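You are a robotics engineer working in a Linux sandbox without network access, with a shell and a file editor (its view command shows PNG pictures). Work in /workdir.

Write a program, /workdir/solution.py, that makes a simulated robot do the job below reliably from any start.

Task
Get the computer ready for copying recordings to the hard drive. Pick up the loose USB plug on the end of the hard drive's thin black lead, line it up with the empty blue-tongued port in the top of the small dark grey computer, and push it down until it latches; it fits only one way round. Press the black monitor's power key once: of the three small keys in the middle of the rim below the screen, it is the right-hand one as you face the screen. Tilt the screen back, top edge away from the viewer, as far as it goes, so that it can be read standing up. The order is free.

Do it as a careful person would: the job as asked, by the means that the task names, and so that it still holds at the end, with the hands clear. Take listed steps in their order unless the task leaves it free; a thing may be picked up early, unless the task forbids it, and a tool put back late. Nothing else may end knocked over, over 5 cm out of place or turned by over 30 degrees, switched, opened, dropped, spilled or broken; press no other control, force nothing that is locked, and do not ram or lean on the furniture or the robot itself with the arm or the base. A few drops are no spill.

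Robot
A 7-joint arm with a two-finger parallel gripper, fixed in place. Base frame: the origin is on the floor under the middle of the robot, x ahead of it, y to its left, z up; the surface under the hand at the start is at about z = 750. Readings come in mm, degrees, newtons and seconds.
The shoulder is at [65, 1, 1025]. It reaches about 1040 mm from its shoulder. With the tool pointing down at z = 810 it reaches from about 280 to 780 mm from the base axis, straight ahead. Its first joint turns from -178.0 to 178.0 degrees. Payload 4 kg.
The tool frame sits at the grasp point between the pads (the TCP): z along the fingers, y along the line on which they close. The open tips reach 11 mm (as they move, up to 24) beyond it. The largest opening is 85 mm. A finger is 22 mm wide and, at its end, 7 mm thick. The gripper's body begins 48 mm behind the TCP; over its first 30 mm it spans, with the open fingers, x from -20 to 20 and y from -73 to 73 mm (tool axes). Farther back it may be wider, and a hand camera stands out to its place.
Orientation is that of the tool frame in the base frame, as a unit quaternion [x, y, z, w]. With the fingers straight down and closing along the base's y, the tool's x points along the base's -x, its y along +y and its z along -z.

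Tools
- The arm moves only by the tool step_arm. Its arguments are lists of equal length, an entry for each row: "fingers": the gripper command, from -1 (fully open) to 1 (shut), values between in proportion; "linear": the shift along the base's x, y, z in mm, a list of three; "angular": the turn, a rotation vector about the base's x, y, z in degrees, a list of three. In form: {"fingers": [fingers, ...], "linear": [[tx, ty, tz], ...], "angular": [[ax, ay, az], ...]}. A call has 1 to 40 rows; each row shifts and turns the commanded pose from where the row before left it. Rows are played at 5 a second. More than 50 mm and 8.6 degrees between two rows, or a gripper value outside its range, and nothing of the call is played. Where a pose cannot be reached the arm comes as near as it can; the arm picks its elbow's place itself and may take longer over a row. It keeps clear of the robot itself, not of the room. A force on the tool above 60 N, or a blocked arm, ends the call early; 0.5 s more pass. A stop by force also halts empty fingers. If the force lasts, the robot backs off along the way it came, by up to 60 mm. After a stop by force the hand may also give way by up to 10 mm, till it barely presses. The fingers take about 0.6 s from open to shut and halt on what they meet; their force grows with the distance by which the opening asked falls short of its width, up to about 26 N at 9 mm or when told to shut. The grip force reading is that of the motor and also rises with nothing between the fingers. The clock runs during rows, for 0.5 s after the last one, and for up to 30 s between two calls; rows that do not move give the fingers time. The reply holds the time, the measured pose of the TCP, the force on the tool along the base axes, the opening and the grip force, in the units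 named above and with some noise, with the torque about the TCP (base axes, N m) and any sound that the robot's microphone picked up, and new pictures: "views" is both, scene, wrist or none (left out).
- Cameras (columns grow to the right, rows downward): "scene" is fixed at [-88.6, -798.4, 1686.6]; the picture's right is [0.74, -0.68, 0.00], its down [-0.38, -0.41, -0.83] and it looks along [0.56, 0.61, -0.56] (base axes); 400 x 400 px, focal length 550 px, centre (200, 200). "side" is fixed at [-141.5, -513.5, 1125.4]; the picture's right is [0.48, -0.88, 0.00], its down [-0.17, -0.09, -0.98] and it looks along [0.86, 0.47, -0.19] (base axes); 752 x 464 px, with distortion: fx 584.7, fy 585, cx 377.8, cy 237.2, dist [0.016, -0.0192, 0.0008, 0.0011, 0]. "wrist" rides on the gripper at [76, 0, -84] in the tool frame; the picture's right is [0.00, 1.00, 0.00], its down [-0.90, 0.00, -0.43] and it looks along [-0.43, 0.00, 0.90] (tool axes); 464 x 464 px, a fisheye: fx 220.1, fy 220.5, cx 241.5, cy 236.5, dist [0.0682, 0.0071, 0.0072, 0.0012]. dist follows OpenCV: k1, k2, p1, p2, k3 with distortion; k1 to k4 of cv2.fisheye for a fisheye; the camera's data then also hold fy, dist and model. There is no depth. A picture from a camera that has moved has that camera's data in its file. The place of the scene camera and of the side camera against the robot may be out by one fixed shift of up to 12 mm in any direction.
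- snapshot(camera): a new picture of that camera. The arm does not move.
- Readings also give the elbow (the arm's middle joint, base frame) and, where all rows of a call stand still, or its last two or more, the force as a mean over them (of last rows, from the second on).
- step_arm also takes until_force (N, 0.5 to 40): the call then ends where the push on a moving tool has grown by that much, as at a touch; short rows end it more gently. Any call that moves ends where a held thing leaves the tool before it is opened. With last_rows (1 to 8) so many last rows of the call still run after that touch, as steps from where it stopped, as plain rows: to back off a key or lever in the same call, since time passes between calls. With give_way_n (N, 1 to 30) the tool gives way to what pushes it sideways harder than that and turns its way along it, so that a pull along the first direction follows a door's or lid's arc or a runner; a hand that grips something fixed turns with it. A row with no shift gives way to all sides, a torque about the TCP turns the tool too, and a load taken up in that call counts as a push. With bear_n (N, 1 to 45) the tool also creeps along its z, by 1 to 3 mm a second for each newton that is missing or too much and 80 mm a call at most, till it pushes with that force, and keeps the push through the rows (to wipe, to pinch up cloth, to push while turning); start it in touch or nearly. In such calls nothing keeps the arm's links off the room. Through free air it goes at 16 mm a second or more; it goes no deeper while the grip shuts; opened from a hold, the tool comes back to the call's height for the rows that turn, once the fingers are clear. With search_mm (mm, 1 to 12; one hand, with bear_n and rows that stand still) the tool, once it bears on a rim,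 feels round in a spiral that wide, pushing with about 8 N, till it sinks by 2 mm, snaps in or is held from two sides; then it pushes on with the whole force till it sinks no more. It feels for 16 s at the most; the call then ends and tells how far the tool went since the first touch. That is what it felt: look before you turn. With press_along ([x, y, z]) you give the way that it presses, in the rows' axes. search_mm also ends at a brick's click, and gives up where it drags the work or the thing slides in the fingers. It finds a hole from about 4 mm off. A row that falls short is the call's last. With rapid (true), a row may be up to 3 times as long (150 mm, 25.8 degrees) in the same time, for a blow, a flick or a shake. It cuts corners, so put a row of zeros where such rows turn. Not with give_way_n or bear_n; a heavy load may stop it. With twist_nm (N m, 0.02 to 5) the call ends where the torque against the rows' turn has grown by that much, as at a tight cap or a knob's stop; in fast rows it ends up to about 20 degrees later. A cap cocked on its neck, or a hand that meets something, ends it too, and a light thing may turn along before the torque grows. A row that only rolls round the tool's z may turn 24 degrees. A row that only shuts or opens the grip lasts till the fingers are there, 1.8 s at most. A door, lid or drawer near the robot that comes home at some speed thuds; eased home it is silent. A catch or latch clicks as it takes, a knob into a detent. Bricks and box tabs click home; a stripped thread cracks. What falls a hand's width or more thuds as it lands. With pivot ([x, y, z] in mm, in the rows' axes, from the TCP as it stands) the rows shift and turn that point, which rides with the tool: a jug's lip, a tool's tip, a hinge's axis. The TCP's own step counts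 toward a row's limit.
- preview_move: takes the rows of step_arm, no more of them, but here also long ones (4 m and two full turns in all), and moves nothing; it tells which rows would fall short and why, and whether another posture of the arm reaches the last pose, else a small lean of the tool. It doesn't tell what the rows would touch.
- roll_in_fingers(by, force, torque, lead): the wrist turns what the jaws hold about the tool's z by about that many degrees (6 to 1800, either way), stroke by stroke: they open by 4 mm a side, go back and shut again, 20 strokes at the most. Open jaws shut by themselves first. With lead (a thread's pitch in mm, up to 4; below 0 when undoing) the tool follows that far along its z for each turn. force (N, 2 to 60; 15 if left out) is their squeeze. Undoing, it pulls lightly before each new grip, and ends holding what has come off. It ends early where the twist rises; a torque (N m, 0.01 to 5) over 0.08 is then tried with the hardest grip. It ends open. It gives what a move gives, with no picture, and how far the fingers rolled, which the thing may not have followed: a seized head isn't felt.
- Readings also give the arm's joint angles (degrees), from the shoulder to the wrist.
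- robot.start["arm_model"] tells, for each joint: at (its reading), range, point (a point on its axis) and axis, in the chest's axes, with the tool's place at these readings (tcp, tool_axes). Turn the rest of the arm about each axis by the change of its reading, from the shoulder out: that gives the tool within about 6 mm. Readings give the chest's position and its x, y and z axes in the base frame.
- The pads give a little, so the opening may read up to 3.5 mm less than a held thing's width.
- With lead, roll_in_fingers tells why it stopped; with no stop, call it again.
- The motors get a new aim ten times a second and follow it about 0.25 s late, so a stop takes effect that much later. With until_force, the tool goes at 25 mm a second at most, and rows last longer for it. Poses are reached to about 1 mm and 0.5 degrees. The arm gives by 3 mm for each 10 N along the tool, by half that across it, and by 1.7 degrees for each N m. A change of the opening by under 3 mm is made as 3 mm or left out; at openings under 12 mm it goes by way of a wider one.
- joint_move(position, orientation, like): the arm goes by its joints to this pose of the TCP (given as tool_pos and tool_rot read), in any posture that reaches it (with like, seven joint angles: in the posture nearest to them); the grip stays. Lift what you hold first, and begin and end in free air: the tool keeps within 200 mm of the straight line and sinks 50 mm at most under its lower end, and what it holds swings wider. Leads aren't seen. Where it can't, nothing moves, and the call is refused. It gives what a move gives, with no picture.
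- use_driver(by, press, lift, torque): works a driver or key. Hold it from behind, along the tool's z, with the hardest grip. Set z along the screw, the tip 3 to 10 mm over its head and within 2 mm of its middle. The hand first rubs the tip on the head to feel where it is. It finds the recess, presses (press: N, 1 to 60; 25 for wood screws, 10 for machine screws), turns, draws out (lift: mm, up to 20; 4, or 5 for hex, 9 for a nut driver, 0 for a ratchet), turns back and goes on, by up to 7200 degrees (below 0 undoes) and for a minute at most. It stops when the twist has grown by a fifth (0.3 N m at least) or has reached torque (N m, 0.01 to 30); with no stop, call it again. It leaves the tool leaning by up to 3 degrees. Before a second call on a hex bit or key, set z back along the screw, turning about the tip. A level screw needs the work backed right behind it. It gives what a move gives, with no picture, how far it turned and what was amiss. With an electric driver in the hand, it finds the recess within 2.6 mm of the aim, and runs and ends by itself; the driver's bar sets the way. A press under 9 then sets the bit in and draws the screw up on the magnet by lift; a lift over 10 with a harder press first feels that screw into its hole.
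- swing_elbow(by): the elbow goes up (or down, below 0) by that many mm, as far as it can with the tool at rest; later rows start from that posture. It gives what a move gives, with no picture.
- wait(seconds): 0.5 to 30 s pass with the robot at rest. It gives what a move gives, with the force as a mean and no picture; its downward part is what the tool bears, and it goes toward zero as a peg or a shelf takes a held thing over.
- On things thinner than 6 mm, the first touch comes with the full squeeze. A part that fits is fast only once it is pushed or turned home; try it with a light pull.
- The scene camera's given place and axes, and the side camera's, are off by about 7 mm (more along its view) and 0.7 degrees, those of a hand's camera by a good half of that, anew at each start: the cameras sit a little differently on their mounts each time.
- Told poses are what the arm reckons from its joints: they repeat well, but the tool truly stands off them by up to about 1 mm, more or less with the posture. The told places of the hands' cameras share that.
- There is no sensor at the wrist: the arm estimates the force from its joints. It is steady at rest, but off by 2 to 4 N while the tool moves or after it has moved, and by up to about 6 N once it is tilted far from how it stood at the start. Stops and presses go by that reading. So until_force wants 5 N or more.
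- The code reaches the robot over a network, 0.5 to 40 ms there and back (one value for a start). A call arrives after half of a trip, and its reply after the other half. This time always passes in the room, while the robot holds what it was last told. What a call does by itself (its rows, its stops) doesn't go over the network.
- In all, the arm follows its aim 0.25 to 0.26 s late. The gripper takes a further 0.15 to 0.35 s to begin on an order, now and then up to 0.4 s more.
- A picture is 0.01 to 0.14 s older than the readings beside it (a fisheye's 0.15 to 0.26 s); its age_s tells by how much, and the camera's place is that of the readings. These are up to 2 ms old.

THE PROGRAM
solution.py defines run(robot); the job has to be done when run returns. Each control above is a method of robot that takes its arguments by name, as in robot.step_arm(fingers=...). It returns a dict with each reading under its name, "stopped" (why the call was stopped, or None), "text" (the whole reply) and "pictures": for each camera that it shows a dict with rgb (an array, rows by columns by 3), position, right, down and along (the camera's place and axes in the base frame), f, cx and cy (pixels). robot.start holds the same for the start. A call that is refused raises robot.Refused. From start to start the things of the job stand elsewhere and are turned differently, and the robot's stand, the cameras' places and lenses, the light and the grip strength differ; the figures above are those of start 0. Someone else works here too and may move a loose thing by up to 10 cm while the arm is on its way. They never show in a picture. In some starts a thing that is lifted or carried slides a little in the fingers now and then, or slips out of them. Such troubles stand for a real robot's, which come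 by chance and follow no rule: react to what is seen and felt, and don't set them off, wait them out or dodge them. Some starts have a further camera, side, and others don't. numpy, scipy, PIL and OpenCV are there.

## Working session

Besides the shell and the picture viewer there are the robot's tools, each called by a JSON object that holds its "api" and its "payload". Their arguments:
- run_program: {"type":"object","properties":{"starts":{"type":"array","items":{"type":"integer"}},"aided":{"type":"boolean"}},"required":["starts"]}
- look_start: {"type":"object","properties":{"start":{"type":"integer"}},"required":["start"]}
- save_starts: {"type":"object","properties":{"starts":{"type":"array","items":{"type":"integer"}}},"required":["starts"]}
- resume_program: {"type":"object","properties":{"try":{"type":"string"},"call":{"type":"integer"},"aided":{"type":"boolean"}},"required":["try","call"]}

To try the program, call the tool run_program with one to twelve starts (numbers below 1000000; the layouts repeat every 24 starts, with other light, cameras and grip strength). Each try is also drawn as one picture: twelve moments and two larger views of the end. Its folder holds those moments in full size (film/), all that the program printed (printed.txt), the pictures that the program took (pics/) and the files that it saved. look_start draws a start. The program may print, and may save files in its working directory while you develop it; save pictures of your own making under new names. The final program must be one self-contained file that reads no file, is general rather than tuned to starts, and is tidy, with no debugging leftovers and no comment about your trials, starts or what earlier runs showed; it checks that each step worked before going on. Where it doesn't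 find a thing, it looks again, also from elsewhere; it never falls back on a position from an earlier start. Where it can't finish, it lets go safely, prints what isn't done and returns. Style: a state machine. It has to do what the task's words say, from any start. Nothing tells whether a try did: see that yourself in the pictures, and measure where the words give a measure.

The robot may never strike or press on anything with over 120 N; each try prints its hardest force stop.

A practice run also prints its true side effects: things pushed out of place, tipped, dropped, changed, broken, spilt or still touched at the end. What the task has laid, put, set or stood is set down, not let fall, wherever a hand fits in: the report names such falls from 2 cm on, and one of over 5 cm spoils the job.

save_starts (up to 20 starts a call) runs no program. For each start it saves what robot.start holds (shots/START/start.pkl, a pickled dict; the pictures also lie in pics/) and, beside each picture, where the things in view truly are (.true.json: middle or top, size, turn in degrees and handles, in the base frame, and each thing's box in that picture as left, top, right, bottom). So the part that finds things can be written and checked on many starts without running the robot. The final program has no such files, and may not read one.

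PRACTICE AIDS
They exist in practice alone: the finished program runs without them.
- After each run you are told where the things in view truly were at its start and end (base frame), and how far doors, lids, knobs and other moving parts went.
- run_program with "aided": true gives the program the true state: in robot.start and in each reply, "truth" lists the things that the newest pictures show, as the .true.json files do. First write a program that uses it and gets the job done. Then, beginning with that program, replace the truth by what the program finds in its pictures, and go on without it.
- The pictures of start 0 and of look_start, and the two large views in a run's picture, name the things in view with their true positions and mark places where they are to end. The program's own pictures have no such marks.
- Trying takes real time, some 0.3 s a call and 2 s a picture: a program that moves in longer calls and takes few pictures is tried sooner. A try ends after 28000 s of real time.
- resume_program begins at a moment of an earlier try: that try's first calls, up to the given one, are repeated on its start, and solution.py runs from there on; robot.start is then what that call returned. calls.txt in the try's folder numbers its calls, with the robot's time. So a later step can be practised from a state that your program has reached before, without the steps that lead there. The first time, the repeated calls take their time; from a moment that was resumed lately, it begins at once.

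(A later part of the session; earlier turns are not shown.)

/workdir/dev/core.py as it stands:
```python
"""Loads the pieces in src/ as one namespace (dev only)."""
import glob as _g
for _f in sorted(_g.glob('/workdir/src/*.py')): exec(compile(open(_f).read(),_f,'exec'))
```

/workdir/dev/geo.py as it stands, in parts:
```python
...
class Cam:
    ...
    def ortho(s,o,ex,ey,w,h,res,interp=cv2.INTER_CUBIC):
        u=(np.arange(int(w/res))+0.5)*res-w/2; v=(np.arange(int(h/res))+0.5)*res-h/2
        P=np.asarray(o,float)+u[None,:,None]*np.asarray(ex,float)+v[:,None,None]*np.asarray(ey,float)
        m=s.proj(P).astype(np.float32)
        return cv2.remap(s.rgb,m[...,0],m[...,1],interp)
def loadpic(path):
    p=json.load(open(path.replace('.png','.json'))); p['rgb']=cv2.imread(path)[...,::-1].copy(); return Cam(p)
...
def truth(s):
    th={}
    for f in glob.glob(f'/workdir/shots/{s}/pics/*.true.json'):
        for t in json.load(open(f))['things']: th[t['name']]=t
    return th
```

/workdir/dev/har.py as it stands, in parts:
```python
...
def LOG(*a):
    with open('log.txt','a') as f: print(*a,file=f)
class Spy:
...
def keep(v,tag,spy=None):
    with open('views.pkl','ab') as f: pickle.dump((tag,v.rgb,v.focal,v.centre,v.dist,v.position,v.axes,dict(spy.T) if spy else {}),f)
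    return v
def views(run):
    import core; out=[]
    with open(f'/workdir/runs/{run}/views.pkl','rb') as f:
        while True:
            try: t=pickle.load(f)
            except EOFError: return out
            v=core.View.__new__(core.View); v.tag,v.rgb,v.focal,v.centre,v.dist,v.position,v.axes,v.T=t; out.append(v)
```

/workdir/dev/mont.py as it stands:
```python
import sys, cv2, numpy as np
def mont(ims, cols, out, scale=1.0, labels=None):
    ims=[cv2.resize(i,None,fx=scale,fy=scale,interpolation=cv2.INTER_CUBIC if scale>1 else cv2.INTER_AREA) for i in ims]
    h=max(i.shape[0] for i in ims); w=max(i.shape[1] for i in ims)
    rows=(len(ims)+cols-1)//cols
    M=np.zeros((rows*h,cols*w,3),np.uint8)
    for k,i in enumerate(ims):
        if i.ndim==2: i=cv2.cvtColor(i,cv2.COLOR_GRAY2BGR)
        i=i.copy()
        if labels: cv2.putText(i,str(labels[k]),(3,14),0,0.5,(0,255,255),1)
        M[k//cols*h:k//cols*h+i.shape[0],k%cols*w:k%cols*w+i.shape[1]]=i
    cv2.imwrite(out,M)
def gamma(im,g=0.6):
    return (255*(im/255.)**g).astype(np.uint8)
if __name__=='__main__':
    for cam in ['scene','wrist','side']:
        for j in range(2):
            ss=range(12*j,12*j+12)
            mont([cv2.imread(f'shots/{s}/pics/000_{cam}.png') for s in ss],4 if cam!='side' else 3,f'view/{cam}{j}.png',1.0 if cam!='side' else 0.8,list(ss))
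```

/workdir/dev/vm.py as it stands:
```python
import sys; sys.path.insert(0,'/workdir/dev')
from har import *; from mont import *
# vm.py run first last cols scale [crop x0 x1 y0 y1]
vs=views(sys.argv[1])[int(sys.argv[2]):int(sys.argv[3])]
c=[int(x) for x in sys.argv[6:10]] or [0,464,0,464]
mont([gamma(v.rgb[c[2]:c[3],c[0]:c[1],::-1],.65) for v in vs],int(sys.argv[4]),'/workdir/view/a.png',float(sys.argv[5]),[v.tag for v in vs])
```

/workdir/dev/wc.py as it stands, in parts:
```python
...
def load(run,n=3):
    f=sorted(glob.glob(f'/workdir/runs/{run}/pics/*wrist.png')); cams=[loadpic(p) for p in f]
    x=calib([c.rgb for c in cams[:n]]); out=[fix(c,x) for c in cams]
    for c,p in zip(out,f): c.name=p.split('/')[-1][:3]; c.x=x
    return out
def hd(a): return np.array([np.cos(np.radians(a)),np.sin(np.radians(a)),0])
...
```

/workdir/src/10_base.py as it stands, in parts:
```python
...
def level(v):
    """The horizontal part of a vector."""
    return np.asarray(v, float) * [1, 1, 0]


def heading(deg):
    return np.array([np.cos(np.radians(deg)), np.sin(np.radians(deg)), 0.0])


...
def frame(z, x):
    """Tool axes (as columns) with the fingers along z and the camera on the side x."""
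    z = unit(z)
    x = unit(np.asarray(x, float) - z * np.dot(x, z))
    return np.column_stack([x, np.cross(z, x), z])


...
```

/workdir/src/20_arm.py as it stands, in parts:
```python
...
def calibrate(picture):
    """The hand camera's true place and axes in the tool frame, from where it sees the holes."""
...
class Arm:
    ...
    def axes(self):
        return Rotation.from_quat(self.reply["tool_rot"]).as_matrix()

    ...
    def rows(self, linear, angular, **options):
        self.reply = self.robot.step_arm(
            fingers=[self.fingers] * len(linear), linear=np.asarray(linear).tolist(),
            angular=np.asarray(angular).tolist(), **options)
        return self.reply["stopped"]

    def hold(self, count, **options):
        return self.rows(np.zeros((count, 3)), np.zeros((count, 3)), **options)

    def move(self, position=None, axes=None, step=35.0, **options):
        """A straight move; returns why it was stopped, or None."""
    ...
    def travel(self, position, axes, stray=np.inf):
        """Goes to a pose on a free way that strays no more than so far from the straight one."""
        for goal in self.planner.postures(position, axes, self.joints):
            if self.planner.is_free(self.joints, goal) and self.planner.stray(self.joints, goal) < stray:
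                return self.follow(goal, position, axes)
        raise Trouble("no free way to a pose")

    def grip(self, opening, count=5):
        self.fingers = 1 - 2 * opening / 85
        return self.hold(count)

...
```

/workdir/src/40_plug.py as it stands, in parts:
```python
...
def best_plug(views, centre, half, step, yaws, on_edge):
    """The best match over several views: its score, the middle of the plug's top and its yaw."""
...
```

```bash
cd /workdir && for s in 0 3; do grep -v PIC runs/013_start$s/log.txt | sed 's/ the force on the tool changed.*//' | cut -c1-150 | tail -n +18; done
```

```text
16 step_ 38.6 [420.5, 139.6, 830.0] F [-1.5, 0.0, -0.4] o 8.1 25.7 q [39, 32, -5, 121, -130, -41, 44]   
    TRUTH [424.0, 135.0, 808.0] [796.0, 819.0] [690.0, -25.0, 758.0] [-4.2  0.1 22.9]
18 step_ 43.2 [419.8, 140.4, 781.6] F [-2.6, -0.8, 6.6] o 8.1 25.9 q [42, 39, -2, 122, -122, -35, 34]   
19 step_ 45.7 [419.6, 140.5, 781.7] F [-2.1, -0.6, 0.5] o 30.0 0.1 q [42, 39, -2, 122, -122, -35, 34]   
20 step_ 47.4 [404.9, 158.9, 823.2] F [0.1, -0.2, -1.9] o 30.0 0.2 q [42, 33, -6, 120, -130, -43, 39]   
    TRUTH [424.0, 137.0, 757.0] [750.0, 765.0] [690.0, -25.0, 758.0] [-6.3 -0.6 71.9]
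    FIND 1.65 [425.1 136.1 765. ] 106 True
    FIND 0.65 [423.1 135.8 758. ] 110 False
23 joint 51.6 [375.9, 194.2, 835.6] F [-1.0, -0.3, -1.9] o 29.7 0.1 q [-1, 36, -46, 117, -142, -44, 61]   
    TRUTH [424.0, 137.0, 757.0] [750.0, 765.0] [690.0, -25.0, 758.0] [74.5 -0.  78.7]
    FIND 1.96 [423.6 137.1 765. ] 106 True
    FIND 0.91 [421.6 136.9 758. ] 110 False
25 step_ 54.2 [376.0, 194.2, 835.6] F [-1.0, -0.4, -1.9] o 34.8 0.0 q [-1, 36, -46, 117, -142, -44, 61]   
26 joint 57.9 [574.0, 216.6, 862.2] F [1.5, -1.0, -1.7] o 34.8 0.0 q [-1, 34, -23, 115, -92, 1, 11]   
27 joint 61.6 [432.1, 108.2, 824.6] F [1.0, 0.3, 0.3] o 34.8 0.0 q [0, 34, 1, 113, -32, 44, -48]   
    TRUTH [424.0, 137.0, 757.0] [750.0, 765.0] [690.0, -25.0, 758.0] [-2.3 -0.1 73.8]
    FIND 1.66 [426.4 133.9 765. ] 104 True
    FIND 1.0 [422.1 141.3 758. ] 110 False
29 step_ 65.1 [426.4, 126.2, 778.2] F [0.9, -0.2, -0.3] o 34.8 0.1 q [0, 40, -2, 116, -36, 36, -45]   
30 step_ 67.0 [426.3, 126.2, 778.2] F [1.0, -0.1, 0.1] o 8.1 25.7 q [0, 40, -2, 116, -36, 36, -45]   
    TRUTH [422.0, 137.0, 758.0] [750.0, 765.0] [690.0, -25.0, 758.0] [-3.1  1.1 23.1]
TIP [-22.99087195  -0.57306163  31.67416524]
32 step_ 69.8 [426.6, 126.0, 857.8] F [-0.1, -2.2, -1.2] o 8.1 25.9 q [3, 29, 2, 113, -30, 48, -53]   
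    TRUTH [423.0, 136.0, 837.0] [829.0, 845.0] [690.0, -25.0, 758.0] [-2.   0.7 23. ]
34 joint 74.5 [474.0, 116.1, 899.9] F [-1.2, 0.3, -0.2] o 8.1 25.9 q [15, 26, 0, 102, 0, 52, 0]   
35 step_ 77.6 [617.8, 157.3, 950.5] F [-0.6, 0.9, 0.0] o 8.1 25.3 q [16, 33, 0, 135, 0, -56, 0]   
    TRUTH [636.0, 163.0, 939.0] [916.0, 962.0] [690.0, -25.0, 758.0] [-3.3 -0.6 22. ]
37 step_ 85.0 [892.9, 241.3, 932.7] F [-0.3, -0.7, -0.7] o 8.1 25.6 q [40, 62, 28, 68, -87, -19, 50]   
    TRUTH [911.0, 239.0, 920.0] [897.0, 944.0] [724.0, 10.0, 758.0] [-5.6 -0.4 21.4]
40 step_ 91.3 [893.2, 240.7, 916.4] F [0.3, -1.5, 2.9] o 8.1 25.3 q [40, 64, 28, 68, -83, -19, 44] stopped in row 23:
    TRUTH [911.0, 239.0, 904.0] [880.0, 927.0] [724.0, 10.0, 758.0] [-5.  -0.7 21.2]
42 step_ 109.6 [894.2, 243.3, 913.5] F [4.0, -6.4, 9.3] o 8.1 25.6 q [41, 65, 29, 68, -80, -20, 40]  ['the tool went since the first touch: [0.9, 2.0,
    TRUTH [912.0, 241.0, 902.0] [878.0, 927.0] [724.0, 10.0, 758.0] [-4.7 -0.2 20.8]
tip [1.34268801 0.72570082 1.06348934]
16 step_ 38.5 [418.8, 140.1, 829.6] F [0.2, -0.8, -0.1] o 8.1 35.1 q [13, 35, -40, 129, -102, -50, 36]   
    TRUTH [424.0, 138.0, 810.0] [802.0, 817.0] [690.0, -25.0, 758.0] [-4.7 -0.7 20.1]
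18 step_ 41.8 [420.5, 140.2, 799.4] F [-1.4, -1.6, 0.5] o 7.6 35.1 q [30, 61, -32, 94, -124, -91, 71]   
19 step_ 44.5 [420.3, 139.9, 775.2] F [-0.7, -1.2, 2.1] o 7.6 34.3 q [30, 64, -32, 93, -123, -90, 70] stopped in row 11:
    TRUTH [418.0, 125.0, 761.0] [753.0, 769.0] [690.0, -25.0, 758.0] [-4.6 -0.2 20.2]
22 step_ 47.0 [420.1, 140.6, 779.9] F [-0.4, -0.2, -0.2] o 19.7 0.0 q [30, 64, -32, 93, -123, -90, 70]   
23 step_ 48.1 [420.1, 140.4, 780.0] F [-0.4, -0.2, -0.4] o 19.7 0.0 q [30, 64, -32, 93, -123, -90, 70]   
    TRUTH [412.0, 122.0, 757.0] [750.0, 765.0] [690.0, -25.0, 758.0] [-12.3  -2.3  27.9]
26 step_ 51.0 [415.7, 179.6, 811.6] F [-0.7, -1.7, -1.1] o 19.7 0.1 q [33, 62, -34, 87, -127, -96, 73]   
    TRUTH [412.0, 122.0, 757.0] [750.0, 765.0] [690.0, -25.0, 758.0] [-12.5  -1.9  77.8]
    FIND 1.17 [413.8 122.7 765. ] 116 True
    FIND 0.82 [408.8 147.3 758. ] 248 False
29 joint 56.1 [347.7, 160.6, 835.1] F [0.4, -0.7, -0.3] o 19.7 0.1 q [-4, 31, -46, 124, -143, -39, 83]   
    TRUTH [412.0, 122.0, 757.0] [750.0, 765.0] [690.0, -25.0, 758.0] [75.   1.4 78. ]
    FIND 2.32 [411.4 122.4 765. ] 116 True
    FIND 1.26 [409.6 122.  758. ] 120 False
```

```bash
cd /workdir && python - <<'E'
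import sys,glob; sys.path.insert(0,'dev')
from mont import *; from har import *
a={v.tag:v for v in views('013_start3')}; b={v.tag:v for v in views('013_start0')}
cr=lambda v,c=(241,280),h=80:cv2.resize(gamma(v.rgb[c[1]-h:c[1]+h,c[0]-h:c[0]+h,::-1],.55),(350,350),interpolation=cv2.INTER_CUBIC)
L=[(a,'carried'),(a,'rolled'),(a,'opened'),(a,'released'),(b,'lifted'),(b,'pitched'),(b,'over'),(b,'searched')]
mont([cr(d[n]) for d,n in L],4,'view/a.png',1,[n for d,n in L])
E
```

```text
(no output)
```

View /workdir/view/a.png

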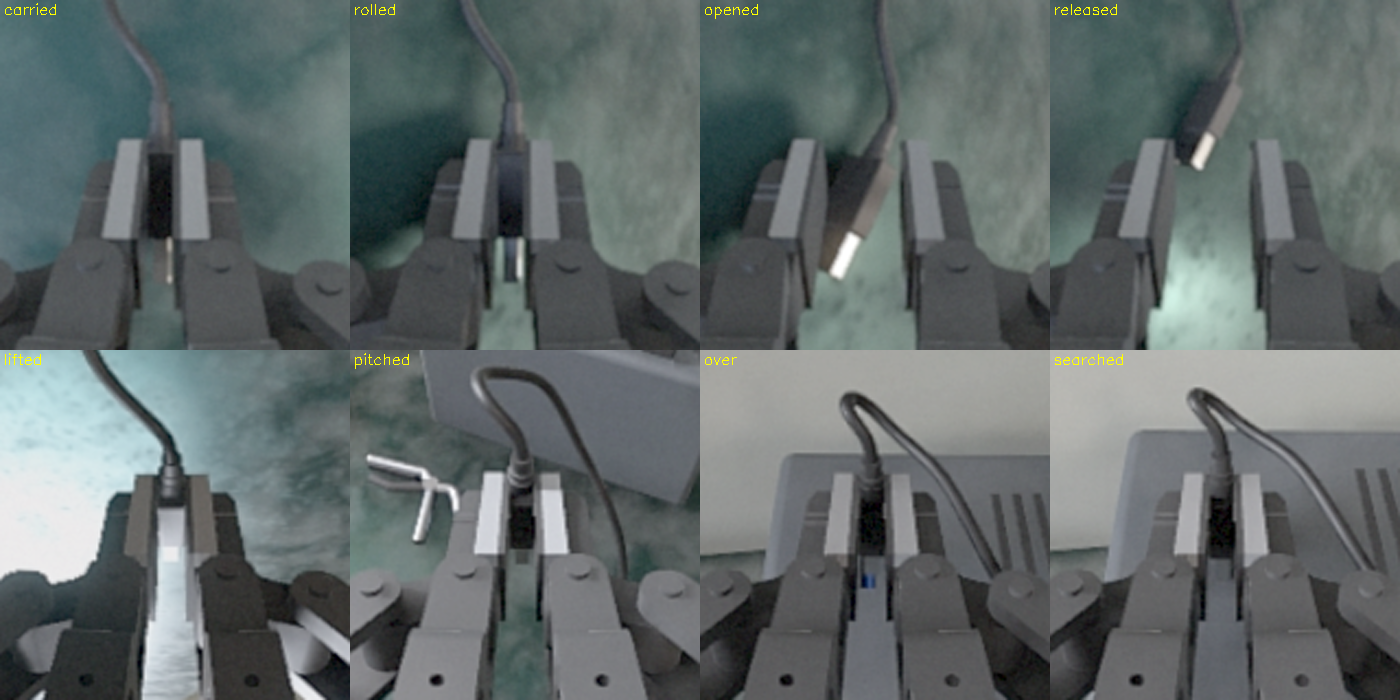

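```bash
cd /workdir && cp solution.py dev/exp013.py && sed -n 36,41p runs/013_start0/calls.txt; cat > solution.py <<'E'
import sys; sys.path.insert(0,'/workdir/dev')
from har import *
from core import *
import geo
def run(robot):
    robot=Spy(robot); a=Arm(robot); T=robot.T; a.fingers=1
    cc=geo.truth(0)['small computer']; c=np.array(cc['centre'])
    ex=heading(cc['yaw']); ey=heading(cc['yaw']+90); port=c+65*UP-27.2*ex-69.5*ey; h=-ex
    def tr(): t=T['hard drive plug']; d=t['centre']-port; LOG('    TRUTH',round(d@h,1),round(d@ey,1),t['foot_top_z'],t['yaw'],t['tilt'],(a.axes.T@(t['centre']-a.position)).round(1))
    def look(): a.hold(2,views='wrist'); tr()
    look(); Ri=a.axes; p0=a.position; p0[2]=921
    for d in (4,7,10):
        a.go(p0+d*h,Ri,8); a.move(a.position-16*UP,None,1,until_force=6); look(); a.go(a.position+6*UP)
    a.go(p0+6*h,Ri,8); a.move(a.position-16*UP,None,1,until_force=6)
    a.hold(10,bear_n=20,search_mm=5,press_along=[0,0,-1]); look(); robot.snapshot(camera='side')
E
```

```text
36 78.7 s step_arm
37 85.0 s step_arm
38 86.1 s step_arm
39 86.2 s snapshot
40 91.3 s step_arm
41 92.4 s step_arm
```

{"api": "resume_program", "payload": {"try": "013_start0", "call": 38, "aided": true}}

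```text
start 0: the program ran to its end; ended at 127 s after 18 calls; force stops 0; side effects: usb plug is still touched; picture: runs/014_start0/film.png
truly, at the start (base frame, mm): hard drive plug middle [442.0, -159.0, 757.0], turned 33.0 degrees; small computer middle [878.0, 175.0, 815.0], turned 172.0 degrees; monitor power key middle [621.0, -348.0, 820.0], slid to -0.0 (shut 0.0, open 1.0); monitor screen middle [636.0, -334.0, 962.0], turned to 0.0 degrees (shut -15.0, open 4.0)
truly, at the end (base frame, mm): hard drive plug middle [912.0, 241.0, 891.0], turned 169.0 degrees; small computer middle [878.0, 175.0, 815.0], turned 172.0 degrees; monitor power key middle [621.0, -348.0, 820.0], slid to -0.0 (shut 0.0, open 1.0); monitor screen middle [636.0, -334.0, 962.0], turned to 0.0 degrees (shut -15.0, open 4.0); hard drive lead middle [790.0, 162.0, 850.0]; video plug middle [799.0, 125.0, 895.0], turned 172.0 degrees; stubby screwdriver middle [925.0, 370.0, 766.0], turned -65.0 degrees; ukulele capo middle [732.0, 292.0, 755.0], turned -90.0 degrees; capo lever middle [739.0, 265.0, 755.0], turned to 0.0 degrees (shut 0.0, open -24.0); wax tin lid middle [785.0, 435.0, 768.0], turned -90.0 degrees; wax tin middle [785.0, 435.0, 760.0], turned -90.0 degrees; computer cord middle [913.0, -10.0, 796.0]; external hard drive middle [724.0, 11.0, 758.0], turned -136.0 degrees; computer plug middle [1018.0, -60.0, 880.0], turned -90.0 degrees; wiping sponge middle [900.0, 570.0, 766.0]; polishing sponge middle [785.0, 560.0, 764.0]
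truly, parts that move: monitor power key slides from 0 (shut) to 1 (open) mm: -0 at the start, -0 to -0 on the way, -0 at the end; monitor screen turns from -15 (shut) to 4 (open) degrees: 0 at the start, 0 to 0 on the way, 0 at the end; tuner display turns from -150 (shut) to 150 (open) degrees: -0 at the start, -0 to -0 on the way, -0 at the end; pliers handle turns from 0 (shut) to 62 (open) degrees: -0 at the start, -0 to -0 on the way, -0 at the end; tuner power button slides from 0 (shut) to 1 (open) mm: -0 at the start, -0 to -0 on the way, -0 at the end; monitor dimmer key slides from 0 (shut) to 1 (open) mm: -0 at the start, -0 to -0 on the way, -0 at the end; mahogany ukulele c string tuning peg turns from 0 (shut) to 360 (open) degrees: -0 at the start, -0 to -0 on the way, -0 at the end; mahogany ukulele g string tuning peg turns from 0 (shut) to 360 (open) degrees: -0 at the start, -0 to -0 on the way, -0 at the end
```

```bash
cd /workdir && grep -v PIC runs/014_start0/log.txt | sed 's/ the force on the tool changed.*//; s/ q \[[^]]*\]//' | cut -c1-250
```

```text
    TRUTH -3.4 1.5 [897.0, 944.0] 172.0 6 [-5.6 -0.3 21.7]
2 step_ 88.0 [897.5, 240.3, 921.1] F [0.9, -0.3, 1.2] o 8.1 25.9   
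3 step_ 90.9 [897.1, 240.3, 916.1] F [1.1, -0.7, 2.8] o 8.1 26.0 stopped in row 12:
    TRUTH 0.7 2.0 [880.0, 927.0] 172.0 6 [-4.6 -0.3 21.3]
5 step_ 92.5 [897.0, 240.7, 921.3] F [0.3, 0.1, -0.6] o 8.1 25.9   
6 step_ 93.2 [900.8, 240.1, 921.6] F [0.5, -0.3, -1.2] o 8.1 25.9   
7 step_ 96.4 [900.0, 240.2, 916.1] F [-0.7, -1.2, 0.1] o 8.1 25.5 stopped in row 13:
    TRUTH 3.6 1.5 [880.0, 927.0] 172.0 6 [-4.6 -0.4 21.4]
9 step_ 98.0 [900.5, 239.0, 922.0] F [-1.7, 0.5, -2.4] o 8.1 25.8   
10 step_ 98.7 [903.2, 240.5, 921.4] F [-1.1, 0.4, -2.1] o 8.1 26.0   
11 step_ 101.7 [902.5, 240.6, 916.1] F [-0.5, 1.2, 0.2] o 8.1 25.0 stopped in row 12:
    TRUTH 6.6 1.1 [880.0, 927.0] 172.0 7 [-4.5 -0.2 21.9]
13 step_ 103.3 [902.6, 240.6, 921.4] F [-0.1, 1.4, -1.2] o 8.1 25.6   
14 step_ 104.0 [899.4, 241.0, 921.8] F [0.7, 0.8, -1.1] o 8.1 25.6   
15 step_ 107.0 [899.0, 241.0, 916.2] F [1.8, -1.0, 1.1] o 8.1 26.4 stopped in row 13:
16 step_ 125.8 [892.6, 245.0, 901.2] F [0.0, -0.9, 3.9] o 8.1 25.8 stopped in row 10: it sank and bears again, or is held from two sides; the commanded pose is now the measured one ['the tool went since the first touch: [-6.4, 4.0, -15.0]', 'heard: s
    TRUTH -2.7 -0.6 [868.0, 915.0] 169.0 5 [-3.6 -0.2 22. ]
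```

```bash
cd /workdir && grep '^16 ' runs/014_start0/log.txt | cut -c200-; grep '^42 ' runs/013_start0/log.txt | cut -c100-
python - <<'E'
import sys,glob; sys.path.insert(0,'/workdir/dev')
import wc, geo
from mont import *
import numpy as np
ims=[]
for s in (0,17,23):
    cs=wc.load(f'004_start{s}',2); cc=geo.truth(s)['small computer']; ex=wc.hd(cc['yaw']); ey=wc.hd(cc['yaw']+90); port=np.array(cc['centre'])+[0,0,65]-27.2*ex-69.5*ey
    for i in(5,6): ims.append(gamma(cs[i].ortho(port,ex,-ey,36,36,.16)[...,::-1],.6)); print((cs[i].pos-port).round())
mont(ims,6,'view/a.png')
E
```

```text
e measured one ['the tool went since the first touch: [-6.4, 4.0, -15.0]', 'heard: snap', 'stopped in row 10: it sank and bears again, or is held from two sides; the commanded pose is now the measured one'] 
  ['the tool went since the first touch: [0.9, 2.0, -2.8]'] 
[-73. -22. 248.]
[-45.   6. 169.]
[-74.  -3. 240.]
[-43.  -5. 163.]
[-55.  44. 244.]
[-24.  30. 166.]
```

View /workdir/view/a.png

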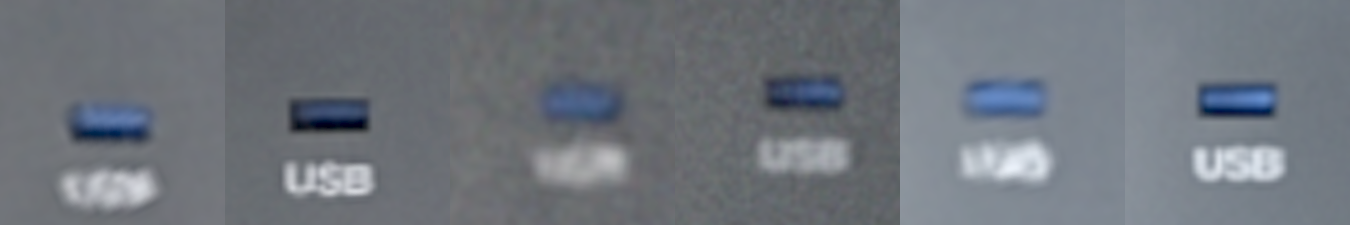

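```bash
cd /workdir && cat > solution.py <<'E'
import sys; sys.path.insert(0,'/workdir/dev')
from har import *
from core import *
def run(robot):
    robot=Spy(robot); a=Arm(robot); T=robot.T
    import geo,glob
    a.mount=calibrate(geo.loadpic(sorted(glob.glob('/workdir/runs/013_start3/pics/*wrist.png'))[1]).p)
    def tr(): LOG('    TRUTH',T['hard drive plug']['centre'],T['hard drive plug']['foot_top_z'])
    def look(tag): v=keep(a.look(),tag,robot); tr(); return v
    def find(vs,c):
        r=[]
        for e in(True,False):
            s,m,y=best_plug(vs,c,40,1.0,np.arange(0,360,10),e); s,m,y=best_plug(vs,m,3,.5,y+np.arange(-10,11,2),e); r.append((s,m,y,e)); LOG('    FIND',round(s,2),m.round(1),y,e)
        return max(r,key=lambda x:x[0])
    m=np.array([411.4,122.4,0]); y=116
    for sgn in (1,-1):
        t=heading(y); A=sgn*heading(y+90); R=frame(-UP,-t); a.grip(0)
        def P(ang,lift=0): return m+A*(4-1+17*np.cos(np.radians(ang)))+(750+17*np.sin(np.radians(ang))-.8+24.5+lift)*UP
        a.travel(P(118,30),R); a.go(P(118,4),R,8); a.go(P(118),R,2); look('top')
        pts=np.array([P(x) for x in np.linspace(118,28,13)]); a.rows(np.diff(pts,axis=0),np.zeros((12,3))); look('rolled'); robot.snapshot(camera='side')
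        a.go(a.position+2*UP,None,1); look('eased')
        a.go(a.position+12*UP,None,1); look('lifted')
        a.go(m+835*UP+76*t,R); s,m,y,e=find([look('above')],m); m=level(m); robot.snapshot(camera='side')
        if not e: return
E
```

```text
(no output)
```

{"api": "resume_program", "payload": {"try": "013_start3", "call": 30, "aided": true}}

```text
start 3: the program ran to its end; ended at 98 s after 30 calls; force stops 0; side effects: none; picture: runs/015_start3/film.png
truly, at the start (base frame, mm): hard drive plug middle [442.0, -159.0, 757.0], turned 33.0 degrees; small computer middle [881.0, 111.0, 815.0], turned -98.0 degrees; monitor power key middle [621.0, -348.0, 820.0], slid to -0.0 (shut 0.0, open 1.0); monitor screen middle [636.0, -334.0, 962.0], turned to 0.0 degrees (shut -15.0, open 4.0); hard drive lead middle [540.0, -27.0, 753.0]
truly, at the end (base frame, mm): hard drive plug middle [412.0, 122.0, 757.0], turned -162.0 degrees; small computer middle [881.0, 111.0, 815.0], turned -98.0 degrees; monitor power key middle [621.0, -348.0, 820.0], slid to -0.0 (shut 0.0, open 1.0); monitor screen middle [636.0, -334.0, 962.0], turned to 0.0 degrees (shut -15.0, open 4.0); spruce ukulele e string tuning peg middle [548.0, 339.0, 765.0], turned to 0.0 degrees (shut 0.0, open 360.0); hard drive lead middle [571.0, 57.0, 753.0]; spruce ukulele a string tuning peg middle [548.0, 373.0, 774.0], turned to 0.0 degrees (shut 0.0, open 360.0); spruce ukulele c string tuning peg middle [632.0, 339.0, 766.0], turned to -0.0 degrees (shut 0.0, open 360.0); spruce ukulele g string tuning peg middle [632.0, 373.0, 774.0], turned to -0.0 degrees (shut 0.0, open 360.0); capo lever middle [739.0, 265.0, 755.0], turned to 0.0 degrees (shut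 0.0, open -24.0); external hard drive middle [690.0, -25.0, 758.0], turned -90.0 degrees; ukulele capo middle [732.0, 292.0, 755.0], turned -90.0 degrees
truly, parts that move: monitor power key slides from 0 (shut) to 1 (open) mm: -0 at the start, -0 to -0 on the way, -0 at the end; monitor screen turns from -15 (shut) to 4 (open) degrees: 0 at the start, 0 to 0 on the way, 0 at the end; tuner display turns from -150 (shut) to 150 (open) degrees: -0 at the start, -0 to -0 on the way, -0 at the end; pliers handle turns from 0 (shut) to 62 (open) degrees: -0 at the start, -0 to -0 on the way, -0 at the end; mahogany ukulele c string tuning peg turns from 0 (shut) to 360 (open) degrees: -0 at the start, -0 to -0 on the way, -0 at the end; tuner clip lever turns from -3 (shut) to 20 (open) degrees: -3.3 at the start, -3.3 to -3.3 on the way, -3.3 at the end; mahogany ukulele g string tuning peg turns from 0 (shut) to 360 (open) degrees: -0 at the start, -0 to -0 on the way, -0 at the end; string packet flap turns from 0 (shut) to 88 (open) degrees: 0 at the start, 0 to 0 on the way, 0 at the end
```

```bash
cd /workdir && grep -E 'PIC|TRUTH|FIND' runs/015_start3/log.txt | sed 's/ the force on the tool changed.*//; s/ q \[[^]]*\]//' | cut -c1-150; python dev/vm.py 015_start3 0 10 5 1.2 121 361 120 360
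```

```text
5 step_ 64.8 [415.7, 124.9, 789.2] F [-1.0, -1.0, 2.2] o 0.0 28.1   PIC
    TRUTH [412.0, 122.0, 757.0] [750.0, 765.0]
7 step_ 68.8 [395.2, 114.5, 782.3] F [1.3, 0.4, 1.2] o 0.0 27.7   PIC
    TRUTH [412.0, 122.0, 757.0] [750.0, 765.0]
10 step_ 71.1 [395.0, 114.5, 784.2] F [0.6, -0.4, 0.7] o 0.0 28.3   PIC
    TRUTH [412.0, 122.0, 757.0] [750.0, 765.0]
12 step_ 75.4 [395.1, 114.8, 796.0] F [-0.6, -1.3, -1.4] o 0.0 28.2   PIC
    TRUTH [412.0, 122.0, 757.0] [750.0, 765.0]
14 step_ 77.6 [378.3, 190.4, 835.3] F [-0.7, -1.4, 1.7] o 0.0 28.2   PIC
    TRUTH [412.0, 122.0, 757.0] [750.0, 765.0]
    FIND 2.29 [411.8 122.6 765. ] 116 True
    FIND 1.25 [409.9 122.1 758. ] 120 False
20 step_ 84.4 [408.5, 120.5, 789.2] F [-0.4, -1.4, 1.4] o 0.0 27.8   PIC
    TRUTH [412.0, 122.0, 757.0] [750.0, 765.0]
22 step_ 88.5 [428.9, 130.7, 782.1] F [-0.5, -0.8, 0.8] o 0.0 28.6   PIC
    TRUTH [412.0, 122.0, 757.0] [750.0, 765.0]
25 step_ 90.8 [428.6, 130.7, 784.0] F [0.5, -1.4, -0.1] o 0.0 27.9   PIC
    TRUTH [412.0, 122.0, 757.0] [750.0, 765.0]
27 step_ 95.0 [428.5, 130.6, 795.7] F [1.2, -0.6, -1.1] o 0.0 27.8   PIC
    TRUTH [412.0, 122.0, 757.0] [750.0, 765.0]
29 step_ 97.4 [378.2, 190.9, 835.3] F [0.9, -0.8, -0.6] o 0.0 28.2   PIC
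    TRUTH [412.0, 122.0, 757.0] [750.0, 765.0]
    FIND 2.33 [411.8 122.7 765. ] 116 True
    FIND 1.35 [409.9 122.1 758. ] 118 False
```

View /workdir/view/a.png

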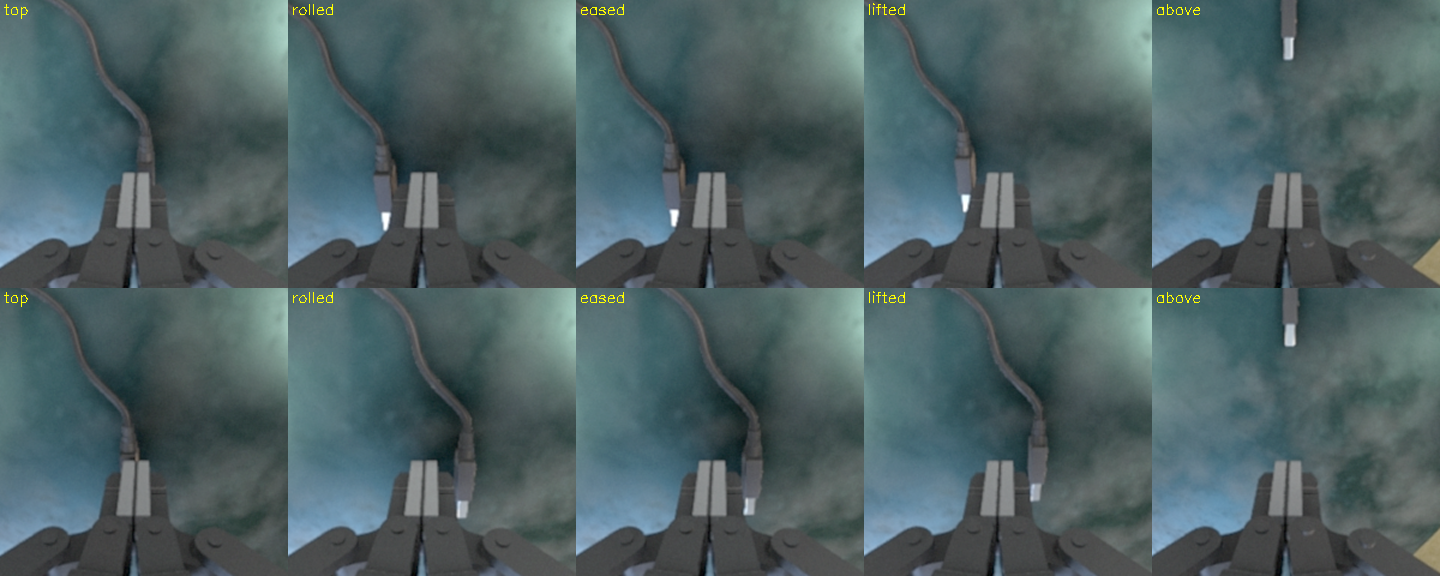

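```bash
cd /workdir && ls && cat src/10_base.py src/20_arm.py
```

```text
dev
pics
runs
shots
solution.py
src
start0
view
import itertools

import cv2
import numpy as np
from scipy import ndimage
from scipy.optimize import least_squares, minimize
from scipy.spatial.transform import Rotation

UP = np.array([0.0, 0.0, 1.0])
DESK = 750.0


# ---------------------------------------------------------------- geometry

def unit(v):
    v = np.asarray(v, float)
    return v / np.linalg.norm(v)


def level(v):
    """The horizontal part of a vector."""
    return np.asarray(v, float) * [1, 1, 0]


def heading(deg):
    return np.array([np.cos(np.radians(deg)), np.sin(np.radians(deg)), 0.0])


def azimuth(v):
    return np.degrees(np.arctan2(v[1], v[0]))


def turn(axis, deg):
    return Rotation.from_rotvec(unit(axis) * np.radians(deg)).as_matrix()


def frame(z, x):
    """Tool axes (as columns) with the fingers along z and the camera on the side x."""
    z = unit(z)
    x = unit(np.asarray(x, float) - z * np.dot(x, z))
    return np.column_stack([x, np.cross(z, x), z])


def leaning(az, lean):
    """Tool axes that point down, raised by `lean` degrees toward `az`, with the camera on top."""
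    return turn(heading(az - 90), lean) @ frame(-UP, heading(az))


def corners(*spans):
    return np.array(list(itertools.product(*spans)), float)


# ---------------------------------------------------------------- cameras

class View:
    """A fisheye picture together with the place and the axes of its camera."""

    def __init__(self, picture, position, axes):
        self.rgb = picture["rgb"]
        self.focal = np.array([picture["f"], picture["fy"]])
        self.centre = np.array([picture["cx"], picture["cy"]]) - 0.5
        self.dist = picture["dist"]
        self.position, self.axes = position, axes

    def project(self, points):
        q = (np.asarray(points, float) - self.position) @ self.axes
        r = np.hypot(q[..., 0], q[..., 1]) + 1e-9
        a = np.arctan2(r, q[..., 2])
        k, s = self.dist, a * a
        bent = a * (1 + s * (k[0] + s * (k[1] + s * (k[2] + s * k[3]))))
        return self.centre + self.focal * q[..., :2] * (bent / r)[..., None]

    def sample(self, image, points):
        """The values of an image of this view at an array (rows, columns, 3) of points."""
        uv = self.project(points).astype(np.float32)
        return cv2.remap(image, uv[..., 0], uv[..., 1], cv2.INTER_LINEAR)

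    def pixel_size(self, point):
        return np.linalg.norm(point - self.position) / self.focal[0]


def plane_grid(centre, half, step, ex=(1, 0, 0), ey=(0, 1, 0)):
    """Points of a square patch; columns run along ex and rows along ey."""
    n = int(round(half / step))
    s = np.arange(-n, n + 1) * step
    return centre + s[None, :, None] * np.asarray(ex) + s[:, None, None] * np.asarray(ey)


def blur(image, sigma):
    return cv2.GaussianBlur(image, (0, 0), sigma)


# ---------------------------------------------------------------- the arm and its camera

class Trouble(Exception):
    """A step did not work out as it should."""


# The hand camera's nominal mount, and four holes in the open fingers' links (tool frame).
MOUNT = np.array([76.0, 0.0, -84.0])
MOUNT_AXES = turn([0, 1, 0], -25.5) @ np.array([[0, -1, 0], [1, 0, 0], [0, 0, 1.0]])
LINK_HOLES = np.array([[18, -29.95, -54], [18, -24.2, -60.65], [18, 29.95, -54], [18, 24.2, -60.65]])


def calibrate(picture):
    """The hand camera's true place and axes in the tool frame, from where it sees the holes."""
    def mounted(error):
        twist = Rotation.from_rotvec(np.radians(error[3:])).as_matrix()
        return View(picture, MOUNT + error[:3], MOUNT_AXES @ twist)

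    grey = np.log(picture["rgb"].astype(np.float32).mean(2) + 8)
    dark = blur(grey, 4.5) - blur(grey, 1.8)
    across = np.arange(-14, 14.1, 0.7)
    shifts = corners(across, across, np.arange(-24, 24.1, 1.5)) @ MOUNT_AXES.T
    uv = mounted(np.zeros(6)).project(LINK_HOLES - shifts[:, None])
    depth = ndimage.map_coordinates(dark, [uv[..., 1], uv[..., 0]], order=1)
    seen = []
    for u, v in np.rint(uv[(np.minimum(depth, 0.15).sum(1) + depth.min(1)).argmax()]).astype(int):
        row, col = np.unravel_index(dark[v - 4:v + 5, u - 4:u + 5].argmax(), (9, 9))
        u, v = u + col - 4, v + row - 4
        seen.append([u + summit(dark[v, u - 1:u + 2]), v + summit(dark[v - 1:v + 2, u])])
    fit = least_squares(lambda e: np.r_[(mounted(e).project(LINK_HOLES) - seen).ravel() / 0.4,
                                        e[3:] / 0.25], np.zeros(6))
    camera = mounted(fit.x)
    return camera.position, camera.axes


def summit(three):
    """Where the parabola through three neighbouring values peaks, counted from the middle one."""
    a, b, c = three
    return float(np.clip(0.5 * (a - c) / min(a - 2 * b + c, -1e-9), -1, 1))


class Arm:
    """Moves to absolute poses and keeps the latest readings."""

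    def __init__(self, robot):
        self.robot, self.reply, self.fingers = robot, robot.start, -1.0
        self.mount = MOUNT, MOUNT_AXES
        self.planner = Planner(robot.start)

    @property
    def position(self):
        return np.array(self.reply["tool_pos"], float)

    @property
    def axes(self):
        return Rotation.from_quat(self.reply["tool_rot"]).as_matrix()

    @property
    def joints(self):
        return np.array(self.reply["joint angles"], float)

    @property
    def opening(self):
        return self.reply["opening"]

    def rows(self, linear, angular, **options):
        self.reply = self.robot.step_arm(
            fingers=[self.fingers] * len(linear), linear=np.asarray(linear).tolist(),
            angular=np.asarray(angular).tolist(), **options)
        return self.reply["stopped"]

    def hold(self, count, **options):
        return self.rows(np.zeros((count, 3)), np.zeros((count, 3)), **options)

    def move(self, position=None, axes=None, step=35.0, **options):
        """A straight move; returns why it was stopped, or None."""
        shift = np.zeros(3) if position is None else position - self.position
        spin = np.zeros(3) if axes is None else np.degrees(
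            Rotation.from_matrix(axes @ self.axes.T).as_rotvec())
        count = int(max(np.linalg.norm(shift) / step, np.linalg.norm(spin) / 6)) + 1
        for done in range(0, count, 40):
            n = min(40, count - done)
            if self.rows([shift / count] * n, [spin / count] * n, **options):
                break
        return self.reply["stopped"]

    def go(self, position=None, axes=None, step=35.0):
        """A move through free air that has to arrive."""
        stopped = self.move(position, axes, step)
        if stopped:
            raise Trouble(stopped)
        if position is not None and np.linalg.norm(position - self.position) > 8:
            raise Trouble("a pose is out of reach")

    def follow(self, goal, position, axes):
        """Goes by the joints to the posture `goal`, which reaches the given pose."""
        count = int(np.abs(goal - self.joints).max() / 60) + 1
        for k, joints in enumerate(np.linspace(self.joints, goal, count + 1)[1:], 1):
            place, turned = (position, axes) if k == count else self.planner.forward(joints)[:2]
            self.reply = self.robot.joint_move(
                position=place.tolist(), like=joints.tolist(),
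                orientation=Rotation.from_matrix(turned).as_quat().tolist())
            if self.reply["stopped"]:
                raise Trouble(self.reply["stopped"])

    def travel(self, position, axes, stray=np.inf):
        """Goes to a pose on a free way that strays no more than so far from the straight one."""
        for goal in self.planner.postures(position, axes, self.joints):
            if self.planner.is_free(self.joints, goal) and self.planner.stray(self.joints, goal) < stray:
                return self.follow(goal, position, axes)
        raise Trouble("no free way to a pose")

    def grip(self, opening, count=5):
        self.fingers = 1 - 2 * opening / 85
        return self.hold(count)

    def picture(self):
        self.hold(3, views="wrist")
        return self.reply["pictures"]["wrist"]

    def look(self):
        picture = self.picture()
        return View(picture, self.position + self.axes @ self.mount[0], self.axes @ self.mount[1])
```

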